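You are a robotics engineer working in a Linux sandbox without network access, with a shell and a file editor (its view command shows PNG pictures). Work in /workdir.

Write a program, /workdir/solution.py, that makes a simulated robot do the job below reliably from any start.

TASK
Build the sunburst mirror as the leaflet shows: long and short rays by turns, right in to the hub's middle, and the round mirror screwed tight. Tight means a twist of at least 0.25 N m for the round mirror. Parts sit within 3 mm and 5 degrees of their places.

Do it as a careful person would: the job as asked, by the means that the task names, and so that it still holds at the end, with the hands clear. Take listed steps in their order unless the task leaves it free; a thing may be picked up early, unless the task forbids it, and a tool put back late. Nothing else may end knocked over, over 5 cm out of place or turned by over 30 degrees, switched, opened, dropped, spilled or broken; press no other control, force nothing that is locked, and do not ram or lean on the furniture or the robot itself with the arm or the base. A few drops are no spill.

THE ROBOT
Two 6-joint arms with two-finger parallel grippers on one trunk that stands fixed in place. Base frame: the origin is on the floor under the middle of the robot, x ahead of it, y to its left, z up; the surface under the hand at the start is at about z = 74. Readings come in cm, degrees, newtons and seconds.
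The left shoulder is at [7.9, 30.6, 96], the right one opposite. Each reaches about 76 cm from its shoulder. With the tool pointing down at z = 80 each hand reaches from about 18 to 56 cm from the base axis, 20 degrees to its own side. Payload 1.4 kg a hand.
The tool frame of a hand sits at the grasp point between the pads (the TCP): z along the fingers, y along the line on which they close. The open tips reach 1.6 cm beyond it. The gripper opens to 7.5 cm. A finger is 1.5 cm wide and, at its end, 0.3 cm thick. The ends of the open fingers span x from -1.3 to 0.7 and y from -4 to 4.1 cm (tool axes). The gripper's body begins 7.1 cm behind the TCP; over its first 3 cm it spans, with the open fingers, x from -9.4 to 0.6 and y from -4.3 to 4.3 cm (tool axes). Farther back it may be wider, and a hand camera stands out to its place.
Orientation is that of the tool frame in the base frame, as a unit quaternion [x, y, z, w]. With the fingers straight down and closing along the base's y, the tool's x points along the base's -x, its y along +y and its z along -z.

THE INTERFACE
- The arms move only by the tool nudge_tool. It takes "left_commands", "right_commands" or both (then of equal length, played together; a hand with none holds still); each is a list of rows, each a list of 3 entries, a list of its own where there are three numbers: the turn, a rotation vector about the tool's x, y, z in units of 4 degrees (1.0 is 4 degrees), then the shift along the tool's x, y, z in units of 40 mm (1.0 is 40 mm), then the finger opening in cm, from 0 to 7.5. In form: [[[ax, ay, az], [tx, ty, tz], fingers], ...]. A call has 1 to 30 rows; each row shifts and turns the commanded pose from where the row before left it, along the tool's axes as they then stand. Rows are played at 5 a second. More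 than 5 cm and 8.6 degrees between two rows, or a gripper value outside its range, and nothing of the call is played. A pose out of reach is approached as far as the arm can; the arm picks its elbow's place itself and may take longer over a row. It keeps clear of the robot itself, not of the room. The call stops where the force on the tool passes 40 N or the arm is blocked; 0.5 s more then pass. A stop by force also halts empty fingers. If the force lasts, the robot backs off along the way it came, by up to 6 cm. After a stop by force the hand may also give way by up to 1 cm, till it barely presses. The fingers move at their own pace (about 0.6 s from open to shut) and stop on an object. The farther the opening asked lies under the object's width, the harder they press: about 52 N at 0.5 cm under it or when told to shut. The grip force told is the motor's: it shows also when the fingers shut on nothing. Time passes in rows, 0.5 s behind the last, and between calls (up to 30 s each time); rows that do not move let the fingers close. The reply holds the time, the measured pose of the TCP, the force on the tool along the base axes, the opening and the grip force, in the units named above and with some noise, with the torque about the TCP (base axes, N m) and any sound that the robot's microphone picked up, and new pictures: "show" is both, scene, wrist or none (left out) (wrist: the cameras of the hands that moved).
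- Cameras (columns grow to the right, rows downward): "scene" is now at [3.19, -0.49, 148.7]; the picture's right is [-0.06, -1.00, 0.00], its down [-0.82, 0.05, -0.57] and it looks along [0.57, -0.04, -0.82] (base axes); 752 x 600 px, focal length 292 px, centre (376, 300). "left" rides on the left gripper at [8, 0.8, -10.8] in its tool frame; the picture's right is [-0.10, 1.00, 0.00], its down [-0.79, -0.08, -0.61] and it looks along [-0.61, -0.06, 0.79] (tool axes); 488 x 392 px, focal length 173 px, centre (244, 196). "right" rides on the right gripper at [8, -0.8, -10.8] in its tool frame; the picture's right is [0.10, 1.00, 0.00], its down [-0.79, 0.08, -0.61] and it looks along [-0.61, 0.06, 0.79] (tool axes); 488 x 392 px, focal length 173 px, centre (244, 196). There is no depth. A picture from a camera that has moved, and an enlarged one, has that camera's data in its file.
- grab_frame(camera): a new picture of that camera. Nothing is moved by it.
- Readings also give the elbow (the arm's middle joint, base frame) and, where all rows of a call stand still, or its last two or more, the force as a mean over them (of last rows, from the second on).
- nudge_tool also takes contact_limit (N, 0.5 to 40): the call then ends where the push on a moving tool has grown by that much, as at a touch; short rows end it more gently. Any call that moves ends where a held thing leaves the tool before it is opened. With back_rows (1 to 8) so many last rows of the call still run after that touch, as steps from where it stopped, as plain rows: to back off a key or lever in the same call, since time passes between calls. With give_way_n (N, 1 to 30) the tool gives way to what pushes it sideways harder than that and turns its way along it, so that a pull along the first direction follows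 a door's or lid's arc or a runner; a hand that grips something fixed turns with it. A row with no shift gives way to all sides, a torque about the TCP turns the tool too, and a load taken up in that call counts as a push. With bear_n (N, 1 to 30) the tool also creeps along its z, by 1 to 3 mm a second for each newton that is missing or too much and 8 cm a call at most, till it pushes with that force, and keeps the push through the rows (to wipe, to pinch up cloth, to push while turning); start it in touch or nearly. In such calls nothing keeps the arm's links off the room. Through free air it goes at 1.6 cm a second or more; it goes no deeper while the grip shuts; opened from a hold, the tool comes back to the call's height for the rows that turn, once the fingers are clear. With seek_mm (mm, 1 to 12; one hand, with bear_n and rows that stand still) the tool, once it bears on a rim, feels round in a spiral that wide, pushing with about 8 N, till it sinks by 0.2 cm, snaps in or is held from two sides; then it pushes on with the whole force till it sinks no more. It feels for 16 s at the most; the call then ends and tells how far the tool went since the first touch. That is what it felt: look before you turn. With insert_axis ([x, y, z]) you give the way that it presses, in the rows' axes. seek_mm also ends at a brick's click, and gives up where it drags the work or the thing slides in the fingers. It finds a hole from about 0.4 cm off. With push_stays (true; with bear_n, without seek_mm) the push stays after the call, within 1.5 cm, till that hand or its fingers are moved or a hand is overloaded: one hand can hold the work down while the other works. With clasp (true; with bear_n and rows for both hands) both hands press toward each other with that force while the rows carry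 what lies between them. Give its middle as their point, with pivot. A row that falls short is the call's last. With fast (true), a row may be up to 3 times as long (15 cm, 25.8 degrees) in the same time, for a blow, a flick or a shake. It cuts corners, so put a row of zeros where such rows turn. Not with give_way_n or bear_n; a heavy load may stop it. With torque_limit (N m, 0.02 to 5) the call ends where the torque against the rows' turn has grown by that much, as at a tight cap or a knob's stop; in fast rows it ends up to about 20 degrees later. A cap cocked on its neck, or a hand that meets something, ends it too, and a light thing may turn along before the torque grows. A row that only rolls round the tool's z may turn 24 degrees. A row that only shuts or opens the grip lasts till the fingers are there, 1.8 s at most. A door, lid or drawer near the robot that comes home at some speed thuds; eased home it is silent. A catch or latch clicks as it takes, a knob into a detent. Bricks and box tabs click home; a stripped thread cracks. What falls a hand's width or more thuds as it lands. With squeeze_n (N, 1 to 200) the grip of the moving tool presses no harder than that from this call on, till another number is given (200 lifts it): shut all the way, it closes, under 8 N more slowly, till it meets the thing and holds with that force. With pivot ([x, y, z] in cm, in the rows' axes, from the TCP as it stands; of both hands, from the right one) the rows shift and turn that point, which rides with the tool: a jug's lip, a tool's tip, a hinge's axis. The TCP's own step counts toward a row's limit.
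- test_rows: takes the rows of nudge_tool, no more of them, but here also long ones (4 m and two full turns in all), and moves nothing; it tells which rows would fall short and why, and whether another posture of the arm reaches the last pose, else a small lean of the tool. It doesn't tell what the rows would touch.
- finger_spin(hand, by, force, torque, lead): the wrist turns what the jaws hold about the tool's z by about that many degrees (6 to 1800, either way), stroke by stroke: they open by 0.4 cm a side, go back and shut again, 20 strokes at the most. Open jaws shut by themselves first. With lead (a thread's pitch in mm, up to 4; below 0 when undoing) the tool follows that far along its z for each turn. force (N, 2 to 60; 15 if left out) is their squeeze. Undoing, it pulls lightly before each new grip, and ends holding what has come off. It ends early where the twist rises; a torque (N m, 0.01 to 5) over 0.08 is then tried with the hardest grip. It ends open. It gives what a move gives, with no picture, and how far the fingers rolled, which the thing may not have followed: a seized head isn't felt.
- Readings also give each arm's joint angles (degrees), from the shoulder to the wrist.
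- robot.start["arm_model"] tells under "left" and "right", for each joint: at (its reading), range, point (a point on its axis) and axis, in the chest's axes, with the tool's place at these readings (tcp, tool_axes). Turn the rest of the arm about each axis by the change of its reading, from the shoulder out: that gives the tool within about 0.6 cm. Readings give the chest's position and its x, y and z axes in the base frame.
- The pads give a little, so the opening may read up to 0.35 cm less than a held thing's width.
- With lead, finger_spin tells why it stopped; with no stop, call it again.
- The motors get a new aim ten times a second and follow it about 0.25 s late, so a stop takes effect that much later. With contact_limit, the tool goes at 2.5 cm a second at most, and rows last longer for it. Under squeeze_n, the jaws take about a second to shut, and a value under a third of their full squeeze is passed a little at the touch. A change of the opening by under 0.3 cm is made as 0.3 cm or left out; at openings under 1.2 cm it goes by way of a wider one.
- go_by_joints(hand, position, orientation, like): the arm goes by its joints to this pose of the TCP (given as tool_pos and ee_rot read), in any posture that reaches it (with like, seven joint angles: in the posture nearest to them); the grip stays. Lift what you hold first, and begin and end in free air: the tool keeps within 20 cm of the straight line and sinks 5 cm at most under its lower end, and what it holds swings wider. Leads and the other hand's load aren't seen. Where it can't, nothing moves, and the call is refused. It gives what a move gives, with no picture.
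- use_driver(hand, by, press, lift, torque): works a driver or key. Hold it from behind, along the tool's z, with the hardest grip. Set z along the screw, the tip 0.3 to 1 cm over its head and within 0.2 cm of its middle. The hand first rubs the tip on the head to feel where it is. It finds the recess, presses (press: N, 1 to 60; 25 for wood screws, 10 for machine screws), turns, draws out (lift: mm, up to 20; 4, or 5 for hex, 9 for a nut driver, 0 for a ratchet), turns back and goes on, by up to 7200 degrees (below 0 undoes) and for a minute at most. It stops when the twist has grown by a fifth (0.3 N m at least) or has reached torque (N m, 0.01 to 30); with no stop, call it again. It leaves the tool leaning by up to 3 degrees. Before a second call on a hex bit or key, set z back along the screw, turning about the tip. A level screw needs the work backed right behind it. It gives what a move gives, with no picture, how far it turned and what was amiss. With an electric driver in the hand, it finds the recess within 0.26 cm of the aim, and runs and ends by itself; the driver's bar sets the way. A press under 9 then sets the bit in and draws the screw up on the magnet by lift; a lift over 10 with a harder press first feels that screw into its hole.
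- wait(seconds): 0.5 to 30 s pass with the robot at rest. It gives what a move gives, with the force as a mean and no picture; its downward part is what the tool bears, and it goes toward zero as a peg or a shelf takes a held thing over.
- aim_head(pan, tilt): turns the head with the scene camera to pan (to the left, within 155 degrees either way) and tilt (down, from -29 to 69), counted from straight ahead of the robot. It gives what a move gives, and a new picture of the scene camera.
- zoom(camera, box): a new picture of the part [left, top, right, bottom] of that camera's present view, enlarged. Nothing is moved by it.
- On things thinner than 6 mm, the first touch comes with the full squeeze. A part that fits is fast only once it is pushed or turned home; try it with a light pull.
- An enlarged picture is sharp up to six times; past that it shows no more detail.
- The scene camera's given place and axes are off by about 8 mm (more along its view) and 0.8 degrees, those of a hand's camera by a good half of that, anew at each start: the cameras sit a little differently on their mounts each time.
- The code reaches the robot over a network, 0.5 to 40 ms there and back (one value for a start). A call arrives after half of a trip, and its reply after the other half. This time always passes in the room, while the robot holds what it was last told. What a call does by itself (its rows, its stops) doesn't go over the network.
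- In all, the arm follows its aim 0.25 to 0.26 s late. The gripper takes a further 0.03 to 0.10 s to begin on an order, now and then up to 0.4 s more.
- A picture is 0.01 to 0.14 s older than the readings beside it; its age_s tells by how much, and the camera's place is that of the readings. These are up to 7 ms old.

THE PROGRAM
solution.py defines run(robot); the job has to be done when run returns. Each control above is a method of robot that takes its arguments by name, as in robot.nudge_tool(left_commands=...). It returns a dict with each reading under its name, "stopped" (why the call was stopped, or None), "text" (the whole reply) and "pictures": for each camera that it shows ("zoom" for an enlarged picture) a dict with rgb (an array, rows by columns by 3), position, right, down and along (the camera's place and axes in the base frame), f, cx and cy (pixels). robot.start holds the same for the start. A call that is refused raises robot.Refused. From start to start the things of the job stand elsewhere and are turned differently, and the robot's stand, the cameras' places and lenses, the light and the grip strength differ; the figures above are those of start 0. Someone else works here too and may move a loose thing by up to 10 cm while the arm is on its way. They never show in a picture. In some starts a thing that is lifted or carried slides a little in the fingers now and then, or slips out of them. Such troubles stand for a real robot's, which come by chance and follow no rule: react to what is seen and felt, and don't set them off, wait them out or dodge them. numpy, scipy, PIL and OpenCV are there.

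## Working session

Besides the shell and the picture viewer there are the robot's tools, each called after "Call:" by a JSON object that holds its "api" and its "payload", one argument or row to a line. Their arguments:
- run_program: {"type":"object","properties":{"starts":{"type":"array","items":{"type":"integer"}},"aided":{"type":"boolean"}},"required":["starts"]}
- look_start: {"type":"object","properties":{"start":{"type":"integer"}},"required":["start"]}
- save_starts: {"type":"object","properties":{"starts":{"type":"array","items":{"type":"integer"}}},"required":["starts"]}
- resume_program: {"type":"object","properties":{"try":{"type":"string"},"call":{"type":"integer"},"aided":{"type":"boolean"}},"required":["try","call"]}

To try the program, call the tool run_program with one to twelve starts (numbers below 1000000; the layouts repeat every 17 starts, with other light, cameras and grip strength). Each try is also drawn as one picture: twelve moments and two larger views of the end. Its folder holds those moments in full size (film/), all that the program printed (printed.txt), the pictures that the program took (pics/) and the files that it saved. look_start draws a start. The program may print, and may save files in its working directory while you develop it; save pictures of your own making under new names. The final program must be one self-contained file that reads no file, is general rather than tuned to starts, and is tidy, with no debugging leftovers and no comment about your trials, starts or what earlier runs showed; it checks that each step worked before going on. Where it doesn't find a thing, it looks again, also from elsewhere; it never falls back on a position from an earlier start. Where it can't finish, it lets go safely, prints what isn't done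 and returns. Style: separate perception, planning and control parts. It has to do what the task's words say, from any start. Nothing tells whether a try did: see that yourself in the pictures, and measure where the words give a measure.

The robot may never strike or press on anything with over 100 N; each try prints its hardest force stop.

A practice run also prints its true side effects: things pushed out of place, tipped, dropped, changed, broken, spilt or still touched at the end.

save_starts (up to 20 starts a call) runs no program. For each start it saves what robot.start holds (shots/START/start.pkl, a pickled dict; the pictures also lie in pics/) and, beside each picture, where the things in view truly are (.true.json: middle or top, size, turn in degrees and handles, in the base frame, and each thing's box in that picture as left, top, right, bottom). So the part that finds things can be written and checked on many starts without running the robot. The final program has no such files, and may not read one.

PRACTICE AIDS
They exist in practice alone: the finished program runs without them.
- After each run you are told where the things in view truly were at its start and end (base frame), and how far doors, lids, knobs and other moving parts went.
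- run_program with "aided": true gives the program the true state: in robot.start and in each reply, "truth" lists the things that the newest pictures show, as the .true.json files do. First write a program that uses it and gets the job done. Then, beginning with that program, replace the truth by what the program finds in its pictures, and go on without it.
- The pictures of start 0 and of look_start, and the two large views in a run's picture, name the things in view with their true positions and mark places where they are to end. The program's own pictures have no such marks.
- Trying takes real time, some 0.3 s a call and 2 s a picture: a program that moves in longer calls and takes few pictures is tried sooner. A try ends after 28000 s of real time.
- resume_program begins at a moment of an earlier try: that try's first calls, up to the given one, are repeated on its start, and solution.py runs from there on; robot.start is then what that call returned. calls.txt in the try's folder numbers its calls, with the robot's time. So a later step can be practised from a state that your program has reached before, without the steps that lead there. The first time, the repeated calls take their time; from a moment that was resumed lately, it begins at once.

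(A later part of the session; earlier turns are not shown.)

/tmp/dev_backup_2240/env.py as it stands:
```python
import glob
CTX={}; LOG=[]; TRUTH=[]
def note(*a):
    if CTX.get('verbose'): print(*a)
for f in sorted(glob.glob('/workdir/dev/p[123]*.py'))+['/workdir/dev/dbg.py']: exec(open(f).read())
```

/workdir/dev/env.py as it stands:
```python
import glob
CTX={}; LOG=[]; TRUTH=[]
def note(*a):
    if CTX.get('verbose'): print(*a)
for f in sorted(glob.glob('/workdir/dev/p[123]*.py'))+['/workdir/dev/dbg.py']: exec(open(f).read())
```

```bash
cd /workdir/dev; cat p4_ctl.py p5_job.py
```

```text
# ---------------------------------------------------------------------------
# Control: the arms and the cameras
# ---------------------------------------------------------------------------

FRICTION = {"drag": ([0.27, 0.8, 0.8, 0.5, 0.6, 0.6], [0.27, 1.5, 0.8, 0.5, 0.6, 0.6]),
            "stick": ([0.5, 1.3, 1.1, 0.65, 0.65, 0.7], [0.55, 2.25, 1.05, 0.5, 0.6, 0.7]),
            "gain": ([0.55, 0.75, 0.5, 0.38, 0.35, 0.33], [0.45, 0.45, 0.5, 0.42, 0.35, 0.33])}
STIFFNESS = np.radians([80.0, 80.0, 80.0, 10.0, 10.0, 10.0])
TAP_SCATTER = np.array([0.07, 0.16, 0.2, 0.09, 0.06, 0.05])
JOINT_SETS = [np.array([code >> j & 1 for j in range(6)], bool) for code in range(1, 64)]
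SHOULDER = np.eye(6)[1]
COARSE = np.array([0.12, 0.12, 0.12, 1.2, 1.2, 1.2])
REST_SCATTER = np.array([0.12, 0.25, 0.35, 0.25, 0.25, 0.2])
DRIFT_CENTRE = shift(35.0, 0.0, 85.0)
DRIFT_SPREAD = np.diag([1.0, 1.0, 1.0, 4.0, 4.0, 4.0])


class Blocked(Exception):
    """A move was stopped or can't be made."""


class Link:
    """Passes calls on to the robot and keeps the newest readings."""

    def __init__(self, robot):
        self.robot = robot
        self.reply = robot.start
        self.lenses = robot.start["pictures"]
        self.calls = 0  #dbg

    def call(self, name, **arguments):
        try:
            reply = getattr(self.robot, name)(**arguments)
        except self.robot.Refused as refusal:
            raise Blocked(str(refusal)) from refusal
        self.calls += 1  #dbg
        if "left_tool_pos" in reply:
            self.reply = reply
        return reply

    def box_round(self, camera, pose, points):
        """The part of the camera's view, at this pose, that shows the points."""
        whole = View(self.lenses[camera], pose)
        pixels = np.clip(whole.project(points), 0.0, whole.size)
        size = whole.size * np.clip((np.ptp(pixels, axis=0) / whole.size).max(), 1.0 / 6.0, 1.0)
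        corner = np.clip((pixels.min(0) + pixels.max(0) - size) / 2, 0.0, whole.size - size)
        return np.r_[corner, corner + size].tolist()

    def picture(self, camera, box=None):
        reply = self.call("zoom", camera=camera, box=box) if box else self.call("grab_frame", camera=camera)
        TRUTH[:] = reply.get("truth") or []  #dbg
        return reply["pictures"]["zoom" if box else camera]


def friction(name, joints):
    """A figure of each joint's friction, which changes from the folded to the stretched arm."""
    folded, stretched = np.array(FRICTION[name])
    return folded + (stretched - folded) * np.clip(to_polar(joints)[1] / 25.0 - 1.0, 0.0, 1.0)


def choose_taps(error, slope):
    """The joint steps that best take away the error, allowing for how each joint scatters."""
    best, steps = error @ error, np.zeros(6)
    for chosen in JOINT_SETS:
        part = slope[:, chosen]
        effect = (part ** 2).sum(0)
        move = -np.linalg.solve(part.T @ part + np.diag(0.03 * effect), part.T @ error)
        left = error + part @ move
        cost = left @ left + 0.4 * effect @ (TAP_SCATTER[chosen] ** 2 + (0.15 * move) ** 2)
        if cost < best:
            best, steps = cost, np.zeros(6)
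            steps[chosen] = move
    return steps


class Arm:
    """One arm. Its joints stick, so moves lead them and short taps settle them.

    joints and aim are in the terms of the readings; poses are true ones. Rows only
    add to the robot's aim, so it may drift from the one kept here: doubt tells how far.
    """

    def __init__(self, link, side, calibration):
        self.link, self.side, self.calibration = link, side, calibration
        self.opening, self.shortfalls = 7.5, 0
        self.resume()

    def resume(self):
        """Takes up control where the robot has set the aim by itself."""
        self.joints = read_joints(self.side, self.link.reply)
        self.aim = self.joints.copy()
        self.doubt = 0.3 ** 2 * DRIFT_SPREAD

    @property
    def pose(self):
        return self.calibration.tool(self.side, self.joints)

    @property
    def width(self):
        return self.link.reply[self.side + "_width"]

    @property
    def torque(self):
        """The torque on the hand about the upright."""
        return self.link.reply[self.side + "_wrist_torque"][2]

    def solve(self, pose):
        return self.calibration.joints(self.side, pose)

    def reaches(self, pose, room=0.0):
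        return joint_room(self.solve(pose)) >= room

    def next_rows(self, ahead):
        """Rows for one call of nudge_tool; the aims that they lead through are taken off the list."""
        rows = []
        while ahead and len(rows) < 30:
            step = twist(inverse(tool_pose(self.side, self.aim)) @ tool_pose(self.side, ahead[0]))
            if norm(step[:3]) > 4.9 or norm(step[3:]) > 8.4:
                ahead.insert(0, (self.aim + ahead[0]) / 2)
            else:
                self.aim = ahead.pop(0)
                rows.append([(step[3:] / 4.0).tolist(), (step[:3] / 4.0).tolist(), float(self.opening)])
        return rows

    def play(self, aims, **options):
        ahead = list(aims)
        while ahead:
            reply = self.link.call("nudge_tool", **{self.side + "_commands": self.next_rows(ahead)}, **options)
            self.joints = read_joints(self.side, reply)
            self.doubt = self.doubt + 0.012 ** 2 * DRIFT_SPREAD
            self.shortfalls = self.shortfalls + 1 if "out of reach" in reply["text"] else 0
            if reply["stopped"] or self.shortfalls:
                miss = np.abs(self.aim - self.joints).max()
                note("STOP", self.side, reply["stopped"], reply[self.side + "_force"], self.joints, self.aim - self.joints, [l for l in reply["text"].splitlines() if "reach" in l])  #dbg
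                self.resume()
                if reply["stopped"] or miss > 6.0 or self.shortfalls > 5:
                    raise Blocked(reply["stopped"] or "out of reach")

    def lead_for(self, joints, press):
        """How far the aim must lead the joints for the tool to press down with so many newtons."""
        if not press:
            return 0.0
        rise = slopes(lambda q: place_of(self.calibration.tool(self.side, q)), joints)[1][2]
        return -press * np.degrees(rise / 100.0) / STIFFNESS

    def follow(self, path, press=0.0):
        """Goes through these joints, leading each by its friction; gives the length of each one's last run."""
        start = self.joints  #dbg
        mark, run, aims = self.joints, np.zeros(6), []
        for joints in path:
            step = np.where(np.abs(joints - mark) > 0.1, joints - mark, 0.0)
            mark, run = mark + step, np.where(step * run < 0, 0.0, run) + step
            aims.append(joints + np.sign(run) * friction("drag", joints) + self.lead_for(joints, press))
        self.play(aims + aims[-1:])
        LOG.append(dict(tag="follow", side=self.side, q0=start, goal=path[-1], q=self.joints, run=run, press=press))  #dbg
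        return run

    def drifted(self, drift):
        """The aim after a small shift and turn in the base frame."""
        return arm_joints(self.side, DRIFT_CENTRE @ from_twist(drift) @ inverse(DRIFT_CENTRE) @ tool_pose(self.side, self.aim))

    def roam(self, path):
        """Follows a path through free air and corrects the aim by where the joints come to rest."""
        run = self.follow(path)
        slid = np.abs(run) > 1.0
        surprise = self.joints + slid * np.sign(run) * friction("drag", self.joints) - self.aim
        scatter = np.diag(np.where(slid, REST_SCATTER, 0.75 * friction("stick", self.joints)) ** 2)
        slope = slopes(self.drifted, np.zeros(6))[1]
        if surprise @ np.linalg.solve(slope @ self.doubt @ slope.T + scatter, surprise) > 25.0:
            self.doubt = self.doubt + 0.1 ** 2 * DRIFT_SPREAD
        gain = self.doubt @ slope.T @ np.linalg.inv(slope @ self.doubt @ slope.T + scatter)
        LOG.append(dict(tag="roam", side=self.side, q=self.joints, run=run, surprise=surprise, fix=gain @ surprise, call=self.link.calls))  #dbg
        self.aim, self.doubt = self.drifted(gain @ surprise), self.doubt - gain @ slope @ self.doubt

    def glide(self, pose, pace=1.5, pivot=(0.0, 0.0, 0.0)):
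        offsets = self.calibration.offsets(self.side)
        path = straight_path(self.side, self.joints + offsets, self.solve(pose) + offsets, pace, pivot)
        self.follow([joints - offsets for joints in path])

    def arc(self, point):
        """How a point of the tool moves for each degree of the shoulder alone."""
        return carry(self.calibration.tool(self.side, self.joints + SHOULDER), point) - carry(self.pose, point)

    def dip(self, depth, point):
        """Lowers a point of the tool by the shoulder alone: the stuck joints keep it on its arc."""
        goal, lead = self.joints[1] + depth / -self.arc(point)[2], friction("stick", self.joints)[1] - 0.15
        for _ in range(3):
            start = self.joints
            self.play([start + SHOULDER * (lead + share * (goal - start[1])) for share in (0.1, 0.4, 0.7, 1.0, 1.0)])
            LOG.append(dict(tag="dip", side=self.side, q0=start, goal=goal, q=self.joints, lead=lead))  #dbg
            if goal - self.joints[1] < 0.25:
                break
            lead += min(goal - self.joints[1], 0.5)

    def settle(self, pose, local, tolerance=COARSE, taps=8):
        """Taps the joints till the frame that rides on the tool at local has the pose."""
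        goal = inverse(pose)
        extra, joint = np.zeros((2, 6)), np.arange(6)

        def miss(joints):
            return twist(goal @ self.calibration.tool(self.side, joints) @ local) / tolerance

        for _ in range(taps):
            error, slope = slopes(miss, self.joints)
            steps = np.clip(choose_taps(error, slope), -0.7, 0.7)
            if np.abs(error).max() < 1.0 or not steps.any():
                break
            way, start = np.sign(steps), self.joints
            stick, gain = friction("stick", start), friction("gain", start)
            lead = way * (stick + extra[(way > 0) * 1, joint]) + steps / gain
            self.play([start + lead, start + steps])
            short = way * (steps - (self.joints - start))
            LOG.append(dict(tag="tap", side=self.side, q0=start, steps=steps, q=self.joints, lead=lead, n=_))  #dbg
            extra[(way > 0) * 1, joint] += np.clip(0.6 * short / gain, -0.4, 0.5)
        LOG.append(dict(tag="settle", n=_, err=miss(self.joints) * tolerance, tol=tolerance))  #dbg

    def grip(self, opening, **options):
        """Eases the joints, then opens or shuts the fingers."""
        self.play([self.joints])
        self.opening = opening
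        self.play([self.aim], **options)

    def look(self, points=None, box=None):
        """A new picture of the hand's camera, enlarged round the points, with the hand masked."""
        if points is not None:
            box = self.link.box_round(self.side, self.calibration.camera(self.side, self.joints), points)
        picture = self.link.picture(self.side, box)
        self.joints = read_joints(self.side, self.link.reply)
        view = View(picture, self.calibration.camera(self.side, self.joints))
        view.mask = hand_mask(view, self.pose, self.width)
        keep_view(self, view, picture)  #dbg
        return view


# ---------------------------------------------------------------------------
# Control: moves that all steps share
# ---------------------------------------------------------------------------

SQUARE_GRIP = 1.2
GRIP_WIDTHS = {"long": (0.8, 1.9), "short": (0.8, 1.9), "plate": (0.6, 1.6), "mirror": (5.2, 6.2)}


class Lost(Exception):
    """A part isn't where it was expected."""


class Hands:
    """Both arms, one at work at a time, and the part that is held, with its pose in the tool's frame."""

    def __init__(self, robot):
        self.link = Link(robot)
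        CTX['link'] = self.link  #dbg
        self.calibration = Calibration({
            side: inverse(tool_pose(side, read_joints(side, robot.start))) @ camera_pose(robot.start["pictures"][side])
            for side in SIDES})
        self.arms = {side: Arm(self.link, side, self.calibration) for side in SIDES}
        self.bench = Bench()
        self.planner = Planner(self.calibration, self.bench)
        self.active, self.load = None, None

    @staticmethod
    def rest(side):
        return arm_joints(side, shift(14.0, 57.0 * SIDES[side], 100.0) @ turn(z=75.0 * SIDES[side]) @ DOWN)

    def park(self, arm):
        if np.abs(arm.joints - self.rest(arm.side)).max() > 5.0:
            self.go(arm, self.rest(arm.side))

    def take_arm(self, side):
        for other in self.arms.values():
            if other.side != side:
                self.park(other)
        self.active = self.arms[side]
        return self.active

    def clear(self):
        """Lays down or lets go what is held, and takes both hands out of the way."""
        arm = self.active
        if self.load and arm.width > GRIP_WIDTHS[self.load.kind][0]:
            arm.glide(shift(z=2.5) @ arm.pose, 1.0)
            self.lay_down(arm)
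        elif arm and arm.opening == 0.0:
            self.release(arm)
        for arm in self.arms.values():
            self.park(arm)

    def body(self, arm):
        """Points on the hand and on what it holds."""
        held = [carry(self.load.pose, self.load.model.hull)] if self.load else []
        return np.concatenate([hand_points(max(arm.opening, arm.width))] + held)

    def go(self, arm, joints):
        path = self.planner.route(arm.side, arm.joints, joints, self.body(arm))
        if path is None:
            raise Blocked("no free way")
        arm.roam(path)

    def travel(self, arm, pose):
        joints = arm.solve(pose)
        if joint_room(joints) < -8.0:
            raise Blocked("out of reach")
        self.go(arm, joints)

    def face(self, arm, target, roll, distances=(18.0, 22.0, 27.0)):
        """Brings the hand's camera over the target, with about this roll of the wrist."""
        roll = float(np.clip(roll, -100.0, 100.0))
        for distance, share in itertools.product(distances, (1.0, 0.6, 0.0)):
            pose = self.planner.viewpoint(arm.side, target, self.body(arm), roll * share, distance)
            if pose is not None:
                return self.travel(arm, pose)
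        raise Blocked("no place to look from")

    def sight(self, arm, part):
        """Finds a loose part with the hand's camera. If it seems sunk into the floor, the arm errs: gives that shift."""
        view = arm.look(outline_points(part, 1.8))
        amend_view(view, guess=part.pose, kind=part.kind)  #dbg
        fit = (locate_ray if part.kind in RAYS else locate_disc)(view, part)
        note("  see", twist(inverse(part.pose) @ fit.pose), fit.support, fit.count, "pitch %.1f" % -math.degrees(math.asin(fit.pose[2, 0])), truth_near(part.kind, fit.pose))  #dbg
        part.exact = fit.support > 0.55 and fit.count >= 25
        if not part.exact:
            raise Lost(f"a {NAMES[part.kind]} isn't where it was seen")
        error = shift(z=min(0.0, Relief(self.bench.floor, [], -1.0).clearance(carry(fit.pose, part.model.hull))))
        part.pose = inverse(error) @ fit.pose
        return error

    def hover(self, arm, part, grasp):
        """Goes over the part and finds it; gives the grasp as it suits then, and the arm's error."""
        for _ in range(3):
            arm.opening, above = grasp.opening, grasp.pose(part) @ shift(z=-4.0)
            self.travel(arm, above)
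            note(part.kind, place_of(part.pose), grasp.style, grasp.sway, grasp.yaw, grasp.opening, grasp.cost)  #dbg
            error = self.sight(arm, part)
            grasp = self.planner.grasp_again(part, grasp)
            if grasp is None:
                raise Blocked(f"a {NAMES[part.kind]} can't be taken as planned")
            off = twist(inverse(above) @ grasp.pose(part) @ shift(z=-4.0))
            if norm(off[:3]) < 1.3 and norm(off[3:]) < 12.0:
                return grasp, error
        raise Lost(f"a {NAMES[part.kind]} doesn't stay where it is seen")

    def pick(self, part, grasp):
        arm = self.take_arm(grasp.side)
        part.tried.append(grasp.style)
        grasp, error = self.hover(arm, part, grasp)
        arm.opening, pose = grasp.opening, error @ grasp.pose(part)
        arm.glide(pose @ shift(z=-2.5), 1.0)
        arm.glide(pose, 1.0)
        arm.settle(pose @ shift(*PINCH), shift(*PINCH), COARSE * (1.0 if part.kind in RAYS else 0.7))
        arm.grip(0.0)
        note("  width", arm.width, twist(inverse(pose) @ arm.pose), grasp.sway, grasp.opening, grasp.cost)  #dbg
        held = inverse(grasp.hold)
        if part.kind in RAYS:
            slid = twist(grasp.hold @ inverse(arm.pose) @ error @ part.pose)[:3] * [1, 0, 1]
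            roll = wrap(roll_of(part.pose) - grasp.sway, 90.0) if arm.width > SQUARE_GRIP else 0.0
            held = held @ shift(*slid) @ turn(x=roll)
        least, most = GRIP_WIDTHS[part.kind]
        part.exact = False
        if not least < arm.width < most:
            raise Lost(f"the fingers missed a {NAMES[part.kind]}")
        self.bench.loose.remove(part)
        self.load = Part(part.kind, held)
        arm.glide(arm.pose @ shift(z=-2.5), 1.0)
        self.check_load(arm)
        return arm

    def check_load(self, arm):
        if arm.width < GRIP_WIDTHS[self.load.kind][0]:
            raise Lost(f"a {NAMES[self.load.kind]} slipped from the fingers")

    def release(self, arm, spare=1.3):
        """Opens the fingers by so much and draws the hand back along them."""
        arm.grip(min(arm.width + spare, 7.4))
        self.load = None
        arm.glide(arm.pose @ shift(z=-3.0), 1.5)

    def set_down_here(self, arm):
        room = self.planner.relief().clearance(carry(arm.pose, self.body(arm)))
        arm.glide(shift(z=-max(room - 0.2, 0.0)) @ arm.pose, 1.0)
        self.release(arm)

    def lay_down(self, arm):
        """Lays the held part on free ground."""
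        kind, place = self.load.kind, self.planner.resting_place(arm.side, self.load)
        if place is None:
            self.set_down_here(arm)
            raise Blocked(f"no room to lay a {NAMES[kind]} down")
        tool, pose = place
        note("  lay", kind, twist(pose), tilt_of(tool))  #dbg
        self.travel(arm, shift(z=2.5) @ tool)
        self.check_load(arm)
        arm.glide(tool, 0.8)
        self.release(arm, 1.5)
        self.bench.loose.append(Part(kind, pose))

    def move_aside(self, parts):
        """Brings one of these parts to where it is out of the way and easy to take."""
        choice = self.planner.easiest_grasp(parts)
        part, grasp = choice or (min(parts, key=lambda part: len(part.tried)), None)
        if grasp is None or grasp.cost > 16.0 and ("rake",) not in part.tried and self.planner.rake(part):
            self.rake(part)
        else:
            self.lay_down(self.pick(part, grasp))

    def rake(self, part):
        """Draws a part that can't be taken where it lies nearer, with the shut fingers."""
        part.tried.append(("rake",))
        plan = self.planner.rake(part)
        if plan is None:
            raise Blocked(f"a {NAMES[part.kind]} lies where it can't be taken")
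        side, first, last = plan
        arm, seen = self.take_arm(side), carry(part.pose, part.model.balance)
        note("rake", part.kind, seen, side, twist(first), tilt_of(first), twist(last), tilt_of(last))  #dbg
        arm.opening = 0.0
        self.travel(arm, shift(z=3.0) @ first)
        error = self.sight(arm, part)
        error = error @ shift(*carry(part.pose, part.model.balance) - seen)
        arm.glide(error @ first, 1.0)
        arm.settle(error @ first @ shift(*RAKE_TIP), shift(*RAKE_TIP), 1.5 * COARSE)
        arm.glide(error @ last, 0.8, RAKE_TIP)
        arm.glide(shift(z=3.0) @ arm.pose, 1.0)
        arm.opening, part.exact = 3.0, False
        raise Lost(f"a {NAMES[part.kind]} had to be drawn nearer")
```

```bash
cd /workdir/dev; cat p7_main.py p5b_look.py x_dbg.py
```

```text
# ---------------------------------------------------------------------------
# The job
# ---------------------------------------------------------------------------

TROUBLES = (Lost, Blocked, ValueError, ArithmeticError, LookupError, cv2.error)
MOST_ROUNDS, MOST_IDLE_ROUNDS = 70, 16
MOST_ROUNDS, MOST_IDLE_ROUNDS = 30, 9  #dbg


class Job:
    """Works in rounds: clear the hands, look over the table, then do the step that is due."""

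    def __init__(self, robot):
        self.hands = Hands(robot)
        self.bench, self.planner = self.hands.bench, self.hands.planner
        self.lookout = Lookout(self.hands)

    def run(self):
        built = []
        while len(built) < MOST_ROUNDS and built.count(max(built, default=0)) < MOST_IDLE_ROUNDS:
            try:
                if self.round():
                    break
            except TROUBLES as trouble:
                print(f"Looking again: {trouble}.")
                note("TROUBLE", trouble, "" if isinstance(trouble, (Lost, Blocked)) else __import__("traceback").format_exc())  #dbg
            built.append(len(self.bench.built()))
        self.finish()

    def round(self):
        """Does one round; True if it finds the job done."""
        if "scene" not in self.hands.calibration.told:
            self.begin()
        self.hands.clear()
        checkpoint(self.hands.link.calls, self)  #dbg
        doubtful = self.lookout.survey()
        if doubtful:
            CheckStep(self.hands).measure(doubtful)
        if self.bench.tight and not self.bench.lacking("mirror"):
            return True
        self.step()
        return False

    def begin(self):
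        for side, arm in self.hands.arms.items():
            arm.roam(swing_path(side, arm.joints, self.hands.rest(side), 3.3))
        self.lookout.aim_head()

    def step(self):
        hands, bench, kind = self.hands, self.bench, self.bench.next_kind()
        sides = self.lookout.uncalibrated() if not bench.filled else []
        if sides:
            for side in sides:
                self.lookout.calibrate(side)
            return
        if not bench.lacking("mirror"):
            return MirrorStep(hands).run()
        must_move = self.planner.choose_spot() and kind in RAYS
        in_the_way = [part for part in self.planner.in_the_way(self.planner.spot) if must_move or part.kind != kind]
        if in_the_way and kind in RAYS:
            hands.move_aside(in_the_way)
        elif must_move:
            HubStep(hands).run()
        elif not bench.loose_of(kind):
            raise Lost(f"a {NAMES[kind]} isn't seen")
        elif kind in RAYS:
            RayStep(hands).run(kind)
        else:
            (PlateStep if kind == "plate" else MirrorStep)(hands).run()

    def finish(self):
        """Leaves the hands empty and clear, and tells what isn't done."""
        try:
            self.hands.clear()
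        except TROUBLES as trouble:
            print(f"The hands couldn't be taken clear: {trouble}.")
        left = [f"{self.bench.lacking(kind)} x {NAMES[kind]}" for kind in COUNTS if self.bench.lacking(kind) > 0]
        if left:
            print("Not done, still to go on the hub:", ", ".join(left))
        elif not self.bench.tight:
            print("Not done: the round mirror isn't tight.")
        else:
            print("Done: the sunburst mirror is built and screwed tight.")
        note("END", left, self.bench.tight); report()  #dbg


def run(robot):
    return run_dbg(robot)  #dbg
    Job(robot).run()
# ---------------------------------------------------------------------------
# Control: looking over the table
# ---------------------------------------------------------------------------

TILES = [np.array([[x, middle + y, MAP_LEVEL] for x in (16.0, 78.0) for y in (-21.0, 21.0)]) for middle in (42.0, 0.0, -42.0)]
CALIBRATION_VIEWS = ((165.0, 0.0, 0.0, 25.0), (175.0, 0.0, -100.0, 19.0), (180.0, 15.0, -55.0, 22.0), (180.0, 0.0, 0.0, 17.0),
                     (180.0, -15.0, 55.0, 22.0), (175.0, 0.0, 100.0, 19.0), (160.0, -12.0, 75.0, 20.0), (160.0, 12.0, -75.0, 20.0))


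class Lookout:
    """Brings the bench and the calibration up to date."""

    def __init__(self, hands):
        self.hands, self.bench, self.calibration = hands, hands.bench, hands.calibration
        self.calibrated_at = {}

    def aim_head(self):
        picture = self.hands.link.call("aim_head", pan=0.0, tilt=58.0)["pictures"]["scene"]
        self.calibration.told["scene"] = camera_pose(picture)

    def view(self, points=None):
        """A new picture of the head's camera, enlarged round the points."""
        link, pose = self.hands.link, self.calibration.camera("scene")
        picture = link.picture("scene", None if points is None else link.box_round("scene", pose, points))
        keep_view(None, View(picture, pose), picture)  #dbg
        return View(picture, pose)

    def find_hub(self, survey, plates):
        """A close view of the hub and the hub's pose in it; it may lie under the plate."""
        bench = self.bench
        last = bench.hub.pose if bench.hub else shift(z=TABLE)
        facing = turn(z=yaw_of(last))
        if plates and bench.filled and flat_distance(place_of(plates[0].pose), place_of(last)) < 14.0:
            view = self.view(carry(last, ring(SUN_RADIUS + 1.5, 1.0, 12)))
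            fits = [locate_turned_hub(view, shift(*place_of(pose)[:2], TABLE) @ facing, bench.filled, shadows_of(plates))
                    for pose in (plates[0].pose, last)]
            fit = max(fits, key=lambda fit: fit.support)
            note("  hub under plate", twist(fit.pose), fit.support, fit.count)  #dbg
            if fit.support > 0.6:
                return view, fit.pose
        for place in survey.hub_places():
            view, guess = self.view(place + ring(SUN_RADIUS + 1.5, 1.0, 12)), shift(*place) @ facing
            fit = find_hub(view, guess, 1.5, bench.filled) or find_hub(view, guess, 1.5, {}, 0.45)
            if fit is not None:
                note("  hub", twist(fit.pose), fit.support, fit.count)  #dbg
                return view, fit.pose
        raise Lost("the hub isn't seen")

    def survey(self):
        """Finds the hub, the loose parts and the ground; gives the filled slots that don't look so."""
        bench = self.bench
        survey = Survey([self.view()] + [self.view(tile) for tile in TILES])
        plates = survey.find_discs("plate", [], Relief(survey.floor, bench.built()[:1 + len(bench.filled)]).heights)
        view, hub = self.find_hub(survey, plates)
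        hub = min((hub @ turn(z=steps * SLOT_STEP) for steps in sorted(range(-7, 7), key=abs)),
                  key=lambda pose: len(survey.amiss(pose, bench.filled)))
        plate = find_stacked(view, hub, "plate")
        mirror = find_stacked(view, hub, "mirror") if plate else []
        bench.hub = Part("hub", shift(*view.on_level(view.project(place_of(hub)), TABLE)) @ turn(z=yaw_of(hub)))
        earlier, complete = bench.loose, mirror or len(bench.filled) == SLOTS
        bench.stacked = plate + mirror if complete else []
        for _ in range(2):
            bench.loose = [] if complete else list(plate)
            survey.find_loose(bench)
            survey.map_floor(bench.parts())
        bench.table, bench.floor, bench.ground = survey.table, survey.floor, survey.ground(bench.parts())
        if not mirror:
            self.search(survey)
        for part in bench.loose:
            part.recall(earlier)
        note("SURVEY", len(bench.filled), [p.kind for p in bench.stacked], {k: len(bench.loose_of(k)) for k in COUNTS}, "amiss", survey.amiss(hub, bench.filled)); audit(bench)  #dbg
        return survey.amiss(hub, bench.filled)

    def search(self, survey):
        """Looks with the hands' cameras if no part of the kind that comes next has been seen."""
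        bench, hands = self.bench, self.hands
        for side, (x, y) in itertools.product(SIDES, ((40.0, 12.0), (58.0, 30.0), (35.0, 50.0))):
            kind = bench.next_kind()
            if kind is None or bench.loose_of(kind):
                return
            arm = hands.take_arm(side)
            hands.face(arm, np.array([x, y * SIDES[side], TABLE]), 0.0, (30.0, 36.0))
            Survey([arm.look()], survey).find_loose(bench)

    def uncalibrated(self):
        """The arms that haven't looked at the hub near where it lies now."""
        place = place_of(self.bench.hub.pose)
        return [side for side in SIDES if side not in self.calibrated_at or flat_distance(self.calibrated_at[side], place) > 5.0]

    def sight_hub(self, guess):
        view = self.view(carry(guess, ring(HUB_RADIUS + 3.0, 1.0, 12)))
        return view, find_hub(view, guess, 2.0, self.bench.filled)

    def calibrate(self, side):
        """Finds the errors of an arm and its camera by looking at the hub from several postures."""
        hands, calibration, bench = self.hands, self.calibration, self.bench
        first_view, first = self.sight_hub(bench.hub.pose)
        if first is None:
            raise Lost("the hub isn't seen")
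        arm, known = hands.take_arm(side), len(calibration.sightings)
        calibration.begin_spell(on_table(first.pose))
        calibration.add("scene", None, first_view, first)
        calibration.solve()
        self.circle_hub(arm)
        hands.park(arm)
        last_view, last = self.sight_hub(calibration.hub())
        if last is None or norm(twist(inverse(first.pose) @ first_view.pose @ inverse(last_view.pose) @ last.pose)[:2]) > 0.4:
            calibration.drop_spell()
            calibration.solve()
            raise Lost("the hub was moved")
        if len(calibration.sightings) < known + 4:
            raise Lost("the hub isn't seen from the hand")
        note("offsets", side, calibration.offsets(side), calibration.values[calibration.BASES[side]], calibration.values[calibration.MOUNTS[side]], calibration.values[calibration.MOUNTS["scene"]], "hub", twist(calibration.hub()), "rms", calibration.misfits(calibration.values).std())  #dbg
        bench.hub.pose = calibration.hub()
        self.calibrated_at[side] = place_of(bench.hub.pose)

    def circle_hub(self, arm):
        hands, calibration, views, radius = self.hands, self.calibration, [], 4.0
        size = View(hands.link.lenses[arm.side], np.eye(4)).size
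        arm.opening = 7.5
        for steepest, tilt, roll, distance in CALIBRATION_VIEWS:
            pose = hands.planner.viewpoint(arm.side, place_of(calibration.hub()), hands.body(arm), roll, distance, tilt, steepest)
            if pose is None:
                continue
            hands.travel(arm, pose)
            views.append(arm.look(box=(np.tile(size, 2) * [0.25, 0.025, 0.75, 0.525]).tolist()))
            fit = find_hub(views[-1], calibration.hub(), radius, self.bench.filled)
            note("  cal", arm.side, tilt_of(pose), fit and (twist(inverse(calibration.hub()) @ fit.pose), round(fit.support, 2), fit.count))  #dbg
            if fit is not None:
                calibration.add(arm.side, arm.joints, views[-1], fit)
                calibration.solve()
                radius = 2.0
        tips = find_fingertips(views, views[0].pose @ inverse(calibration.mount(arm.side)), arm.width) if len(views) > 3 else None
        note("  tips", tips is not None)  #dbg
        if tips is not None:
            calibration.tips[arm.side] = tips, arm.width
            calibration.solve()


import pickle, base64, zlib
np.set_printoptions(precision=2,suppress=True,linewidth=220)
LOG=[]; TRUTH=[]; NOTES=[]; VIEWS=[]; CTX={}
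def note(*a):
    l=CTX.get('link'); NOTES.append((f"[{l.calls} {l.reply['time_s']:.0f}s v{len(VIEWS)-1}] " if l else '')+' '.join(f'{x:.2f}' if isinstance(x,float) else str(x) for x in a))
    open('notes.txt','a').write(NOTES[-1]+'\n')
def keep(name,obj): pickle.dump(obj,open(name+'.pkl','wb'))
def keep_view(arm,view,picture):
    d=dict(f=view.f,cx=picture['cx'],cy=picture['cy'],pose=view.pose,truth=list(TRUTH),jpg=cv2.imencode('.png',view.rgb[...,::-1])[1])
    if arm is not None: d.update(side=arm.side,q=arm.joints,tool=arm.pose,w=arm.width)
    view.rec=d; keep(f'v{len(VIEWS):03d}',d); VIEWS.append(1)
def checkpoint(name,obj):
    l=CTX['link']; r,p=l.robot,l.reply; l.robot=l.reply=None; open(f'cp_{name}.pkl','wb').write(zlib.compress(pickle.dumps(obj))); l.robot,l.reply=r,p; note('checkpoint',name)
import sys, types
__name__='sol'; sys.modules['sol']=types.ModuleType('sol'); sys.modules['sol'].__getattr__=lambda n,g=globals(): g[n] if n in g else (_ for _ in ()).throw(AttributeError(n))
CP=None
def restore(robot):
    if CP is None: return None
    obj,n=pickle.loads(zlib.decompress(base64.b64decode(CP))),0
    link=obj.hands.link; link.robot=robot; link.reply=robot.start; CTX['link']=link; return obj
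def report():
    h=[t for t in TRUTH if 'hub' in t['name']]
    if h:
        h=h[0]; R=[(flat_distance(t['centre'],h['centre'])-RAY_LENGTH[t['name'].split()[0]]/2-BOSS_RADIUS,t['centre'][2],t['tilt'],bearing(np.subtract(t['centre'],h['centre']))) for t in TRUTH if 'ray' in t['name'] and flat_distance(t['centre'],h['centre'])<12]
        note('TRUE hub',h['centre'],h['yaw'],'gaps',' '.join(f'{b:.0f}:{a:.2f}'+(f'/{z}/{t}' if (z,t%90)!=(75.2,0) else '') for a,z,t,b in R))
def audit(bench):
    report()

def amend_view(view,**k): view.rec.update(k); keep(f'v{len(VIEWS)-1:03d}',view.rec)
def truth_near(kind,pose):
    T=[t for t in TRUTH if t['name'].startswith(kind) and 'centre' in t]
    if kind not in RAYS or not T: return ''
    m=carry(pose,[RAY_LENGTH[kind]/2,0,0]); t=min(T,key=lambda t:flat_distance(t['centre'],m)); return 'true tilt %d dz %.2f'%(t['tilt'],m[2]-t['centre'][2])

def run_dbg(robot):
    try: (restore(robot) or Job(robot)).run()
    finally: keep("log", LOG)
```

```bash
cd /workdir/dev; cat p2d_track.py; cat t45.py; cat seatset.py
```

```text
# ---------------------------------------------------------------------------
# Perception: close looks with a hand's camera
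# ---------------------------------------------------------------------------

WIDE = (0.7, 0.5, 0.4, 0.3, 0.2, 0.1, 0.06, 0.06)
NARROW = (0.2, 0.15, 0.1, 0.06, 0.06)
MIRROR_SEAT = 2.4
ODD_LIES = ((0.0, 0.0, 0.0), (0.5, 0.0, 0.06), (-0.5, 0.0, 0.06), (1.1, 0.0, 0.08),
            (0.5, 7.0, 0.12), (0.5, -7.0, 0.12), (1.0, 14.0, 0.12), (1.0, -14.0, 0.12))
STACK_HEIGHTS = {"plate": (PLATE_SEAT,), "mirror": (MIRROR_SEAT, 2.7, 3.0)}


def outline_points(part, margin):
    """Points round a part, to aim a camera by."""
    points = carry(part.pose, part.model.hull)
    return np.concatenate([points + offset for offset in np.r_[np.eye(3), -np.eye(3)] * margin])


def levelled(pose):
    """The pose of a round part, set level if it is nearly so."""
    return pose if tilt_of(pose) > 4.5 else shift(*place_of(pose))


def locate_ray(view, ray):
    """Fits a lying ray to a close view. It may lie rolled or on other parts, but an odd lie must fit clearly better."""
    pivot, doubt = (ray.model.length / 2, 0.0, 0.0), [0.5, 0.5, 0.4, 2.0, 1.2, 2.0]
    moves = moves_about(pivot, np.linspace(-1.3, 1.3, 14), np.linspace(-1.3, 1.3, 14), np.linspace(-6.0, 6.0, 7))
    middle, best = upright(ray.pose) @ shift(*pivot), (-1.0, None)
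    for (rise, pitch, oddness), roll in itertools.product(ODD_LIES, (0.0, 45.0)):
        if best[0] > 0.9 - oddness:
            break
        pose = shift(z=rise) @ middle @ turn(y=pitch) @ inverse(shift(*pivot)) @ turn(x=roll)
        pose = scan(view, ray.model, pose, turn(x=-roll) @ moves @ turn(x=roll), 0.2)
        fit = fit_pose([view], ray.model, pose, doubt, (0.3,) + NARROW, None, pivot)
        best = max(best, (fit.support * min(fit.count / 25.0, 1.0) - oddness, fit), key=lambda option: option[0])
    return best[1]


def locate_disc(view, part):
    """Fits the lying plate or mirror to a close view."""
    guesses = [shift(x, y, z) @ part.pose for z in (0.0, -0.8, 0.8) for x in (0.0, -0.7, 0.7) for y in (0.0, -0.7, 0.7)]
    fit = best_fit(view, part.model, guesses, [1.0, 1.0, 0.4, 3.0, 3.0, 0.01], WIDE, enough=0.85)
    fit.pose = levelled(fit.pose)
    return fit


def locate_held_ray(view, kind, tool, held):
    """Fits the ray in the fingers; where it doesn't fit as it was taken, it may have slid or tipped."""
    pivot = carry(inverse(held), PINCH - [0.0, 0.0, 0.5]) * [1, 0, 0]

    def slid(alongs, rises, pitches):
        return [tool @ held @ shift(*pivot + [x, 0.0, z]) @ turn(y=pitch) @ shift(*-pivot)
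                for x, z, pitch in itertools.product(alongs, rises, pitches)]

    fit = best_fit(view, RAYS[kind], slid((0.0, -0.3, 0.3), [0.0], [0.0]), [0.3, 0.1, 0.12, 0.5, 1.2, 0.5], NARROW, None, pivot)
    if fit.support < 0.85:
        guesses = slid((0.0, -0.6, 0.6, -1.2, 1.2), (0.0, -0.5), (0.0, -7.0, 7.0, 15.0))
        other = best_fit(view, RAYS[kind], guesses, [0.5, 0.1, 0.3, 1.0, 4.0, 0.5], WIDE[2:], None, pivot)
        gripped = carry(inverse(tool) @ other.pose, pivot)[2] < FINGER_END + BAR_HALF
        fit = other if gripped and other.support > fit.support + 0.1 else fit
    return fit


def locate_held_disc(view, model, tool, held):
    """Fits the plate or the mirror in the fingers."""
    doubt = [0.3, 0.3, 0.2, 1.5, 1.5, 0.01]
    fit = fit_pose([view], model, tool @ held, doubt, (0.4, 0.3) + NARROW)
    if fit.support < 0.75:
        guesses = [tool @ shift(x, 0.0, z) @ shift(*PINCH) @ turn(y=pitch) @ shift(*-PINCH) @ held
                   for x in (0.0, -0.6, 0.6) for z in (0.0, 0.5) for pitch in (0.0, -7.0, 7.0)]
        fit = best_fit(view, model, guesses + [fit.pose], [0.5, 0.5, 0.3, 3.0, 3.0, 0.01], WIDE[1:])
    return fit


def locate_seated_ray(view, hub, slot, kind, hidden, rise=0.0, roll=0.0):
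    """Fits a ray that lies in or on this slot, with its blunt end so much too high; it may stand off the middle."""
    back, ball = inverse(hub), RAYS[kind].ball

    def sunk(points, eye):
        local = carry(back, points)
        return (np.hypot(local[:, 0], local[:, 1]) < HUB_RADIUS + 0.4) & (local[:, 2] < TOOTH_TOP) | hidden(points, eye)

    lie = shift(*ball) @ turn(y=math.degrees(rise / ball[0])) @ shift(*-ball) @ turn(x=roll)
    guesses = [hub @ slot_pose(slot) @ shift(gap) @ lie for gap in (0.0, 0.3, 0.7 - 1.2 * rise)]
    return best_fit(view, RAYS[kind], guesses, [0.4, 0.06, 0.04, 1.0, 0.3, 1.0], NARROW, sunk)


def gap_in_slot(view, hub, slot, kind, cover):
    """How far the ray stands off the hub's middle; None unless the view shows it down in this slot, not on its rim."""
    pose, hidden = hub @ slot_pose(slot), shadows_of(cover)
    if not view.shows(view.project(carry(pose, np.r_[RAYS[kind].ball + ring(BALL, 0.0, 6), [[0.0, 0.0, BAR_HALF]]]))).all():
        return None
    fit = locate_seated_ray(view, hub, slot, kind, hidden)
    rival = max(locate_seated_ray(view, hub, slot, kind, hidden, *lie).support for lie in ((0.95, 0.0), (0.25, 45.0)))
    off = twist(inverse(pose) @ fit.pose)
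    note("    seat", slot, kind, "%.0f" % yaw_of(pose), off, fit.support, fit.count, rival)  #dbg
    seated = fit.support > max(0.62, rival + 0.03) and off[0] > -0.3 and abs(off[1]) < 0.18 and abs(off[5]) < 3.0
    return off[0] if seated else None


def find_stacked(view, hub, kind):
    """A list of the plate or the mirror if the view shows it on the stud, else an empty one."""
    guesses = [hub @ shift(z=height) for height in STACK_HEIGHTS[kind]]
    fit = best_fit(view, MODELS[kind], guesses, [0.15, 0.15, 0.1, 1.0, 1.0, 0.01], (0.3,) + NARROW)
    off = twist(inverse(hub) @ fit.pose)
    note("    stacked", kind, off, fit.support, fit.count)  #dbg
    level = norm(off[3:5]) < 4.0 and off[2] < max(STACK_HEIGHTS[kind]) + 0.3
    found = fit.support > 0.55 and norm(off[:2]) < 0.3 and level
    return [Part(kind, shift(*place_of(hub)[:2], TABLE + off[2]))] if found else []


def locate_hub(view, pose, filled, hidden=None):
    """Fits the hub, with the rays that it holds, to a close view."""
    model = HubModel(filled)
    fit = fit_pose([view], model, pose, [0.5, 0.5, 0.2, 0.6, 0.6, 2.0], (0.5, 0.3, 0.2, 0.1, 0.06, 0.06), hidden)
    if fit.support < 0.75:
        guesses = [pose @ shift(x, y, z) for x in (0.0, -0.7, 0.7) for y in (0.0, -0.7, 0.7) for z in (-0.3, 0.3)]
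        fit = best_fit(view, model, guesses + [fit.pose], [0.7, 0.7, 0.4, 1.0, 1.0, 2.0], WIDE[1:], hidden)
    return fit


def locate_turned_hub(view, pose, filled, hidden):
    """Fits the hub under the plate when it may have turned by any angle."""
    model, doubt = HubModel(filled), [0.5, 0.5, 0.2, 0.6, 0.6, 3.0]
    fit = fit_pose([view], model, pose, doubt, WIDE[1:], hidden)
    if fit.support < 0.8:
        guesses = [pose @ turn(z=share * SLOT_STEP) for share in np.arange(-6, 6) / 6.0]
        fit = best_fit(view, model, guesses, doubt, WIDE, hidden)
    return fit


def follow_hub(view, pose, filled, hidden):
    """Corrects the pose of the hub when little of it but its rays shows."""
    offsets = np.r_[np.zeros((1, 3)), ring(0.25, 0.0, 4)]
    for more in (ring(0.6, 0.0, 8), ring(1.0, 0.0, 12), None):
        guesses = [pose @ shift(*offset) for offset in offsets]
        fit = best_fit(view, HubModel(filled), guesses, [0.25, 0.25, 0.08, 0.25, 0.25, 0.3], (0.25,) + NARROW, hidden)
        if fit.support > 0.75 or more is None:
            return fit
        offsets = np.r_[[carry(inverse(pose), place_of(fit.pose))], more]


exec(open('/workdir/dev/env.py').read())
S=pickle.load(open('/tmp/seats.pkl','rb'))
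def fits(v,hub,kind,cover):
    back=inverse(hub); hidden=shadows_of(cover)
    def sunk(points, eye):
        local = carry(back, points)
        return (np.hypot(local[:, 0], local[:, 1]) < HUB_RADIUS + 0.4) & (local[:, 2] < TOOTH_TOP) | hidden(points, eye)
    out=[];B=RAYS[kind].ball
    for rise,roll in ((0,0),(0.95,0),(0.25,45)):
        lie=shift(*B)@turn(y=math.degrees(rise/B[0]))@shift(*-B)@turn(x=roll)
        g=[hub@slot_pose(0)@shift(gap)@lie for gap in (0,.3,.7)+((-0.5,) if rise else ())]
        out.append(best_fit(v,RAYS[kind],g,[0.4,0.06,0.04,1.0,0.3,1.0],NARROW,sunk))
    return out
good=[]
for s in S:
    v=rv_(s['run'],s['n']); F=fits(v,s['hub'],s['kind'],[Part('plate',s['hub']@shift(z=PLATE_SEAT))]*s['cover'])
    sup=np.array([f.support for f in F]); ok=s['tr']['centre'][2]==75.2 and s['tr']['tilt']%90==0
    off=twist(inverse(s['hub']@slot_pose(0))@F[0].pose)
    if ok: good.append(np.r_[sup,s['cover'],off[0]-s['gap'],s['kind']=='long'])
    if not ok or sup[1:].max()>sup[0]-0.03: print(s['run'],s['n'],s['kind'],s['cover'],s['tr']['centre'][2],s['tr']['tilt'],'%.2f'%s['gap'],sup,off[[0,1,5]],'hub %.2f'%s['sup'])
good=np.array(good)
for c in (0,1):
  for k in (0,1):
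    G=good[(good[:,3]==c)&(good[:,5]==k)]; print(c,k,len(G),np.percentile(G[:,:3],[5,50,95],axis=0).T.ravel(),'gap err',np.percentile(G[:,4],[5,50,95]))
exec(open('/workdir/dev/env.py').read())
import re,os
def seatset(globs):
    for g in globs:
      for d in sorted(glob.glob('/workdir/runs/'+g)):
        run=os.path.basename(d); seen=set()
        for l in open(d+'/notes.txt'):
            m=re.match(r'\[\d+ \d+s v(\d+)\]     seat (\d+) (\w+) (-?\d+)',l)
            if not m: continue
            v=rv_(run,int(m[1])); T=v.rec['truth']; h=[t for t in T if 'hub' in t['name']]
            if not h: continue
            h=h[0]; hub=shift(*h['centre'][:2],TABLE)@turn(z=h['yaw'])
            k=np.round((float(m[4])-h['yaw'])/SLOT_STEP*2)/2
            hub=shift(*h['centre'][:2],TABLE)@turn(z=float(m[4]))
            filled={};tr=None
            for t in T:
                if 'ray' in t['name'] and flat_distance(t['centre'],h['centre'])<12:
                    s=int(round((bearing(np.subtract(t['centre'],h['centre']))-float(m[4]))/SLOT_STEP))%SLOTS
                    filled[s]=t['name'].split()[0]
                    if s==0: tr=t
            if tr is None: continue
            plate=[t for t in T if 'plate' in t['name'] and flat_distance(t['centre'],h['centre'])<2]
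            cover=[Part('plate',hub@shift(z=PLATE_SEAT))] if plate else []
            fit=locate_hub(v,hub,filled,shadows_of(cover))
            cover=[Part('plate',fit.pose@shift(z=PLATE_SEAT))] if plate else []
            yield dict(run=run,n=int(m[1]),hub=fit.pose,sup=fit.support,kind=m[3],tr=tr,cover=bool(plate),gap=flat_distance(tr['centre'],h['centre'])-RAY_LENGTH[m[3]]/2-BOSS_RADIUS)
if __name__=='__main__':
    S=list(seatset(['037_*'])); pickle.dump(S,open('/tmp/seats37.pkl','wb')); print(len(S))
```

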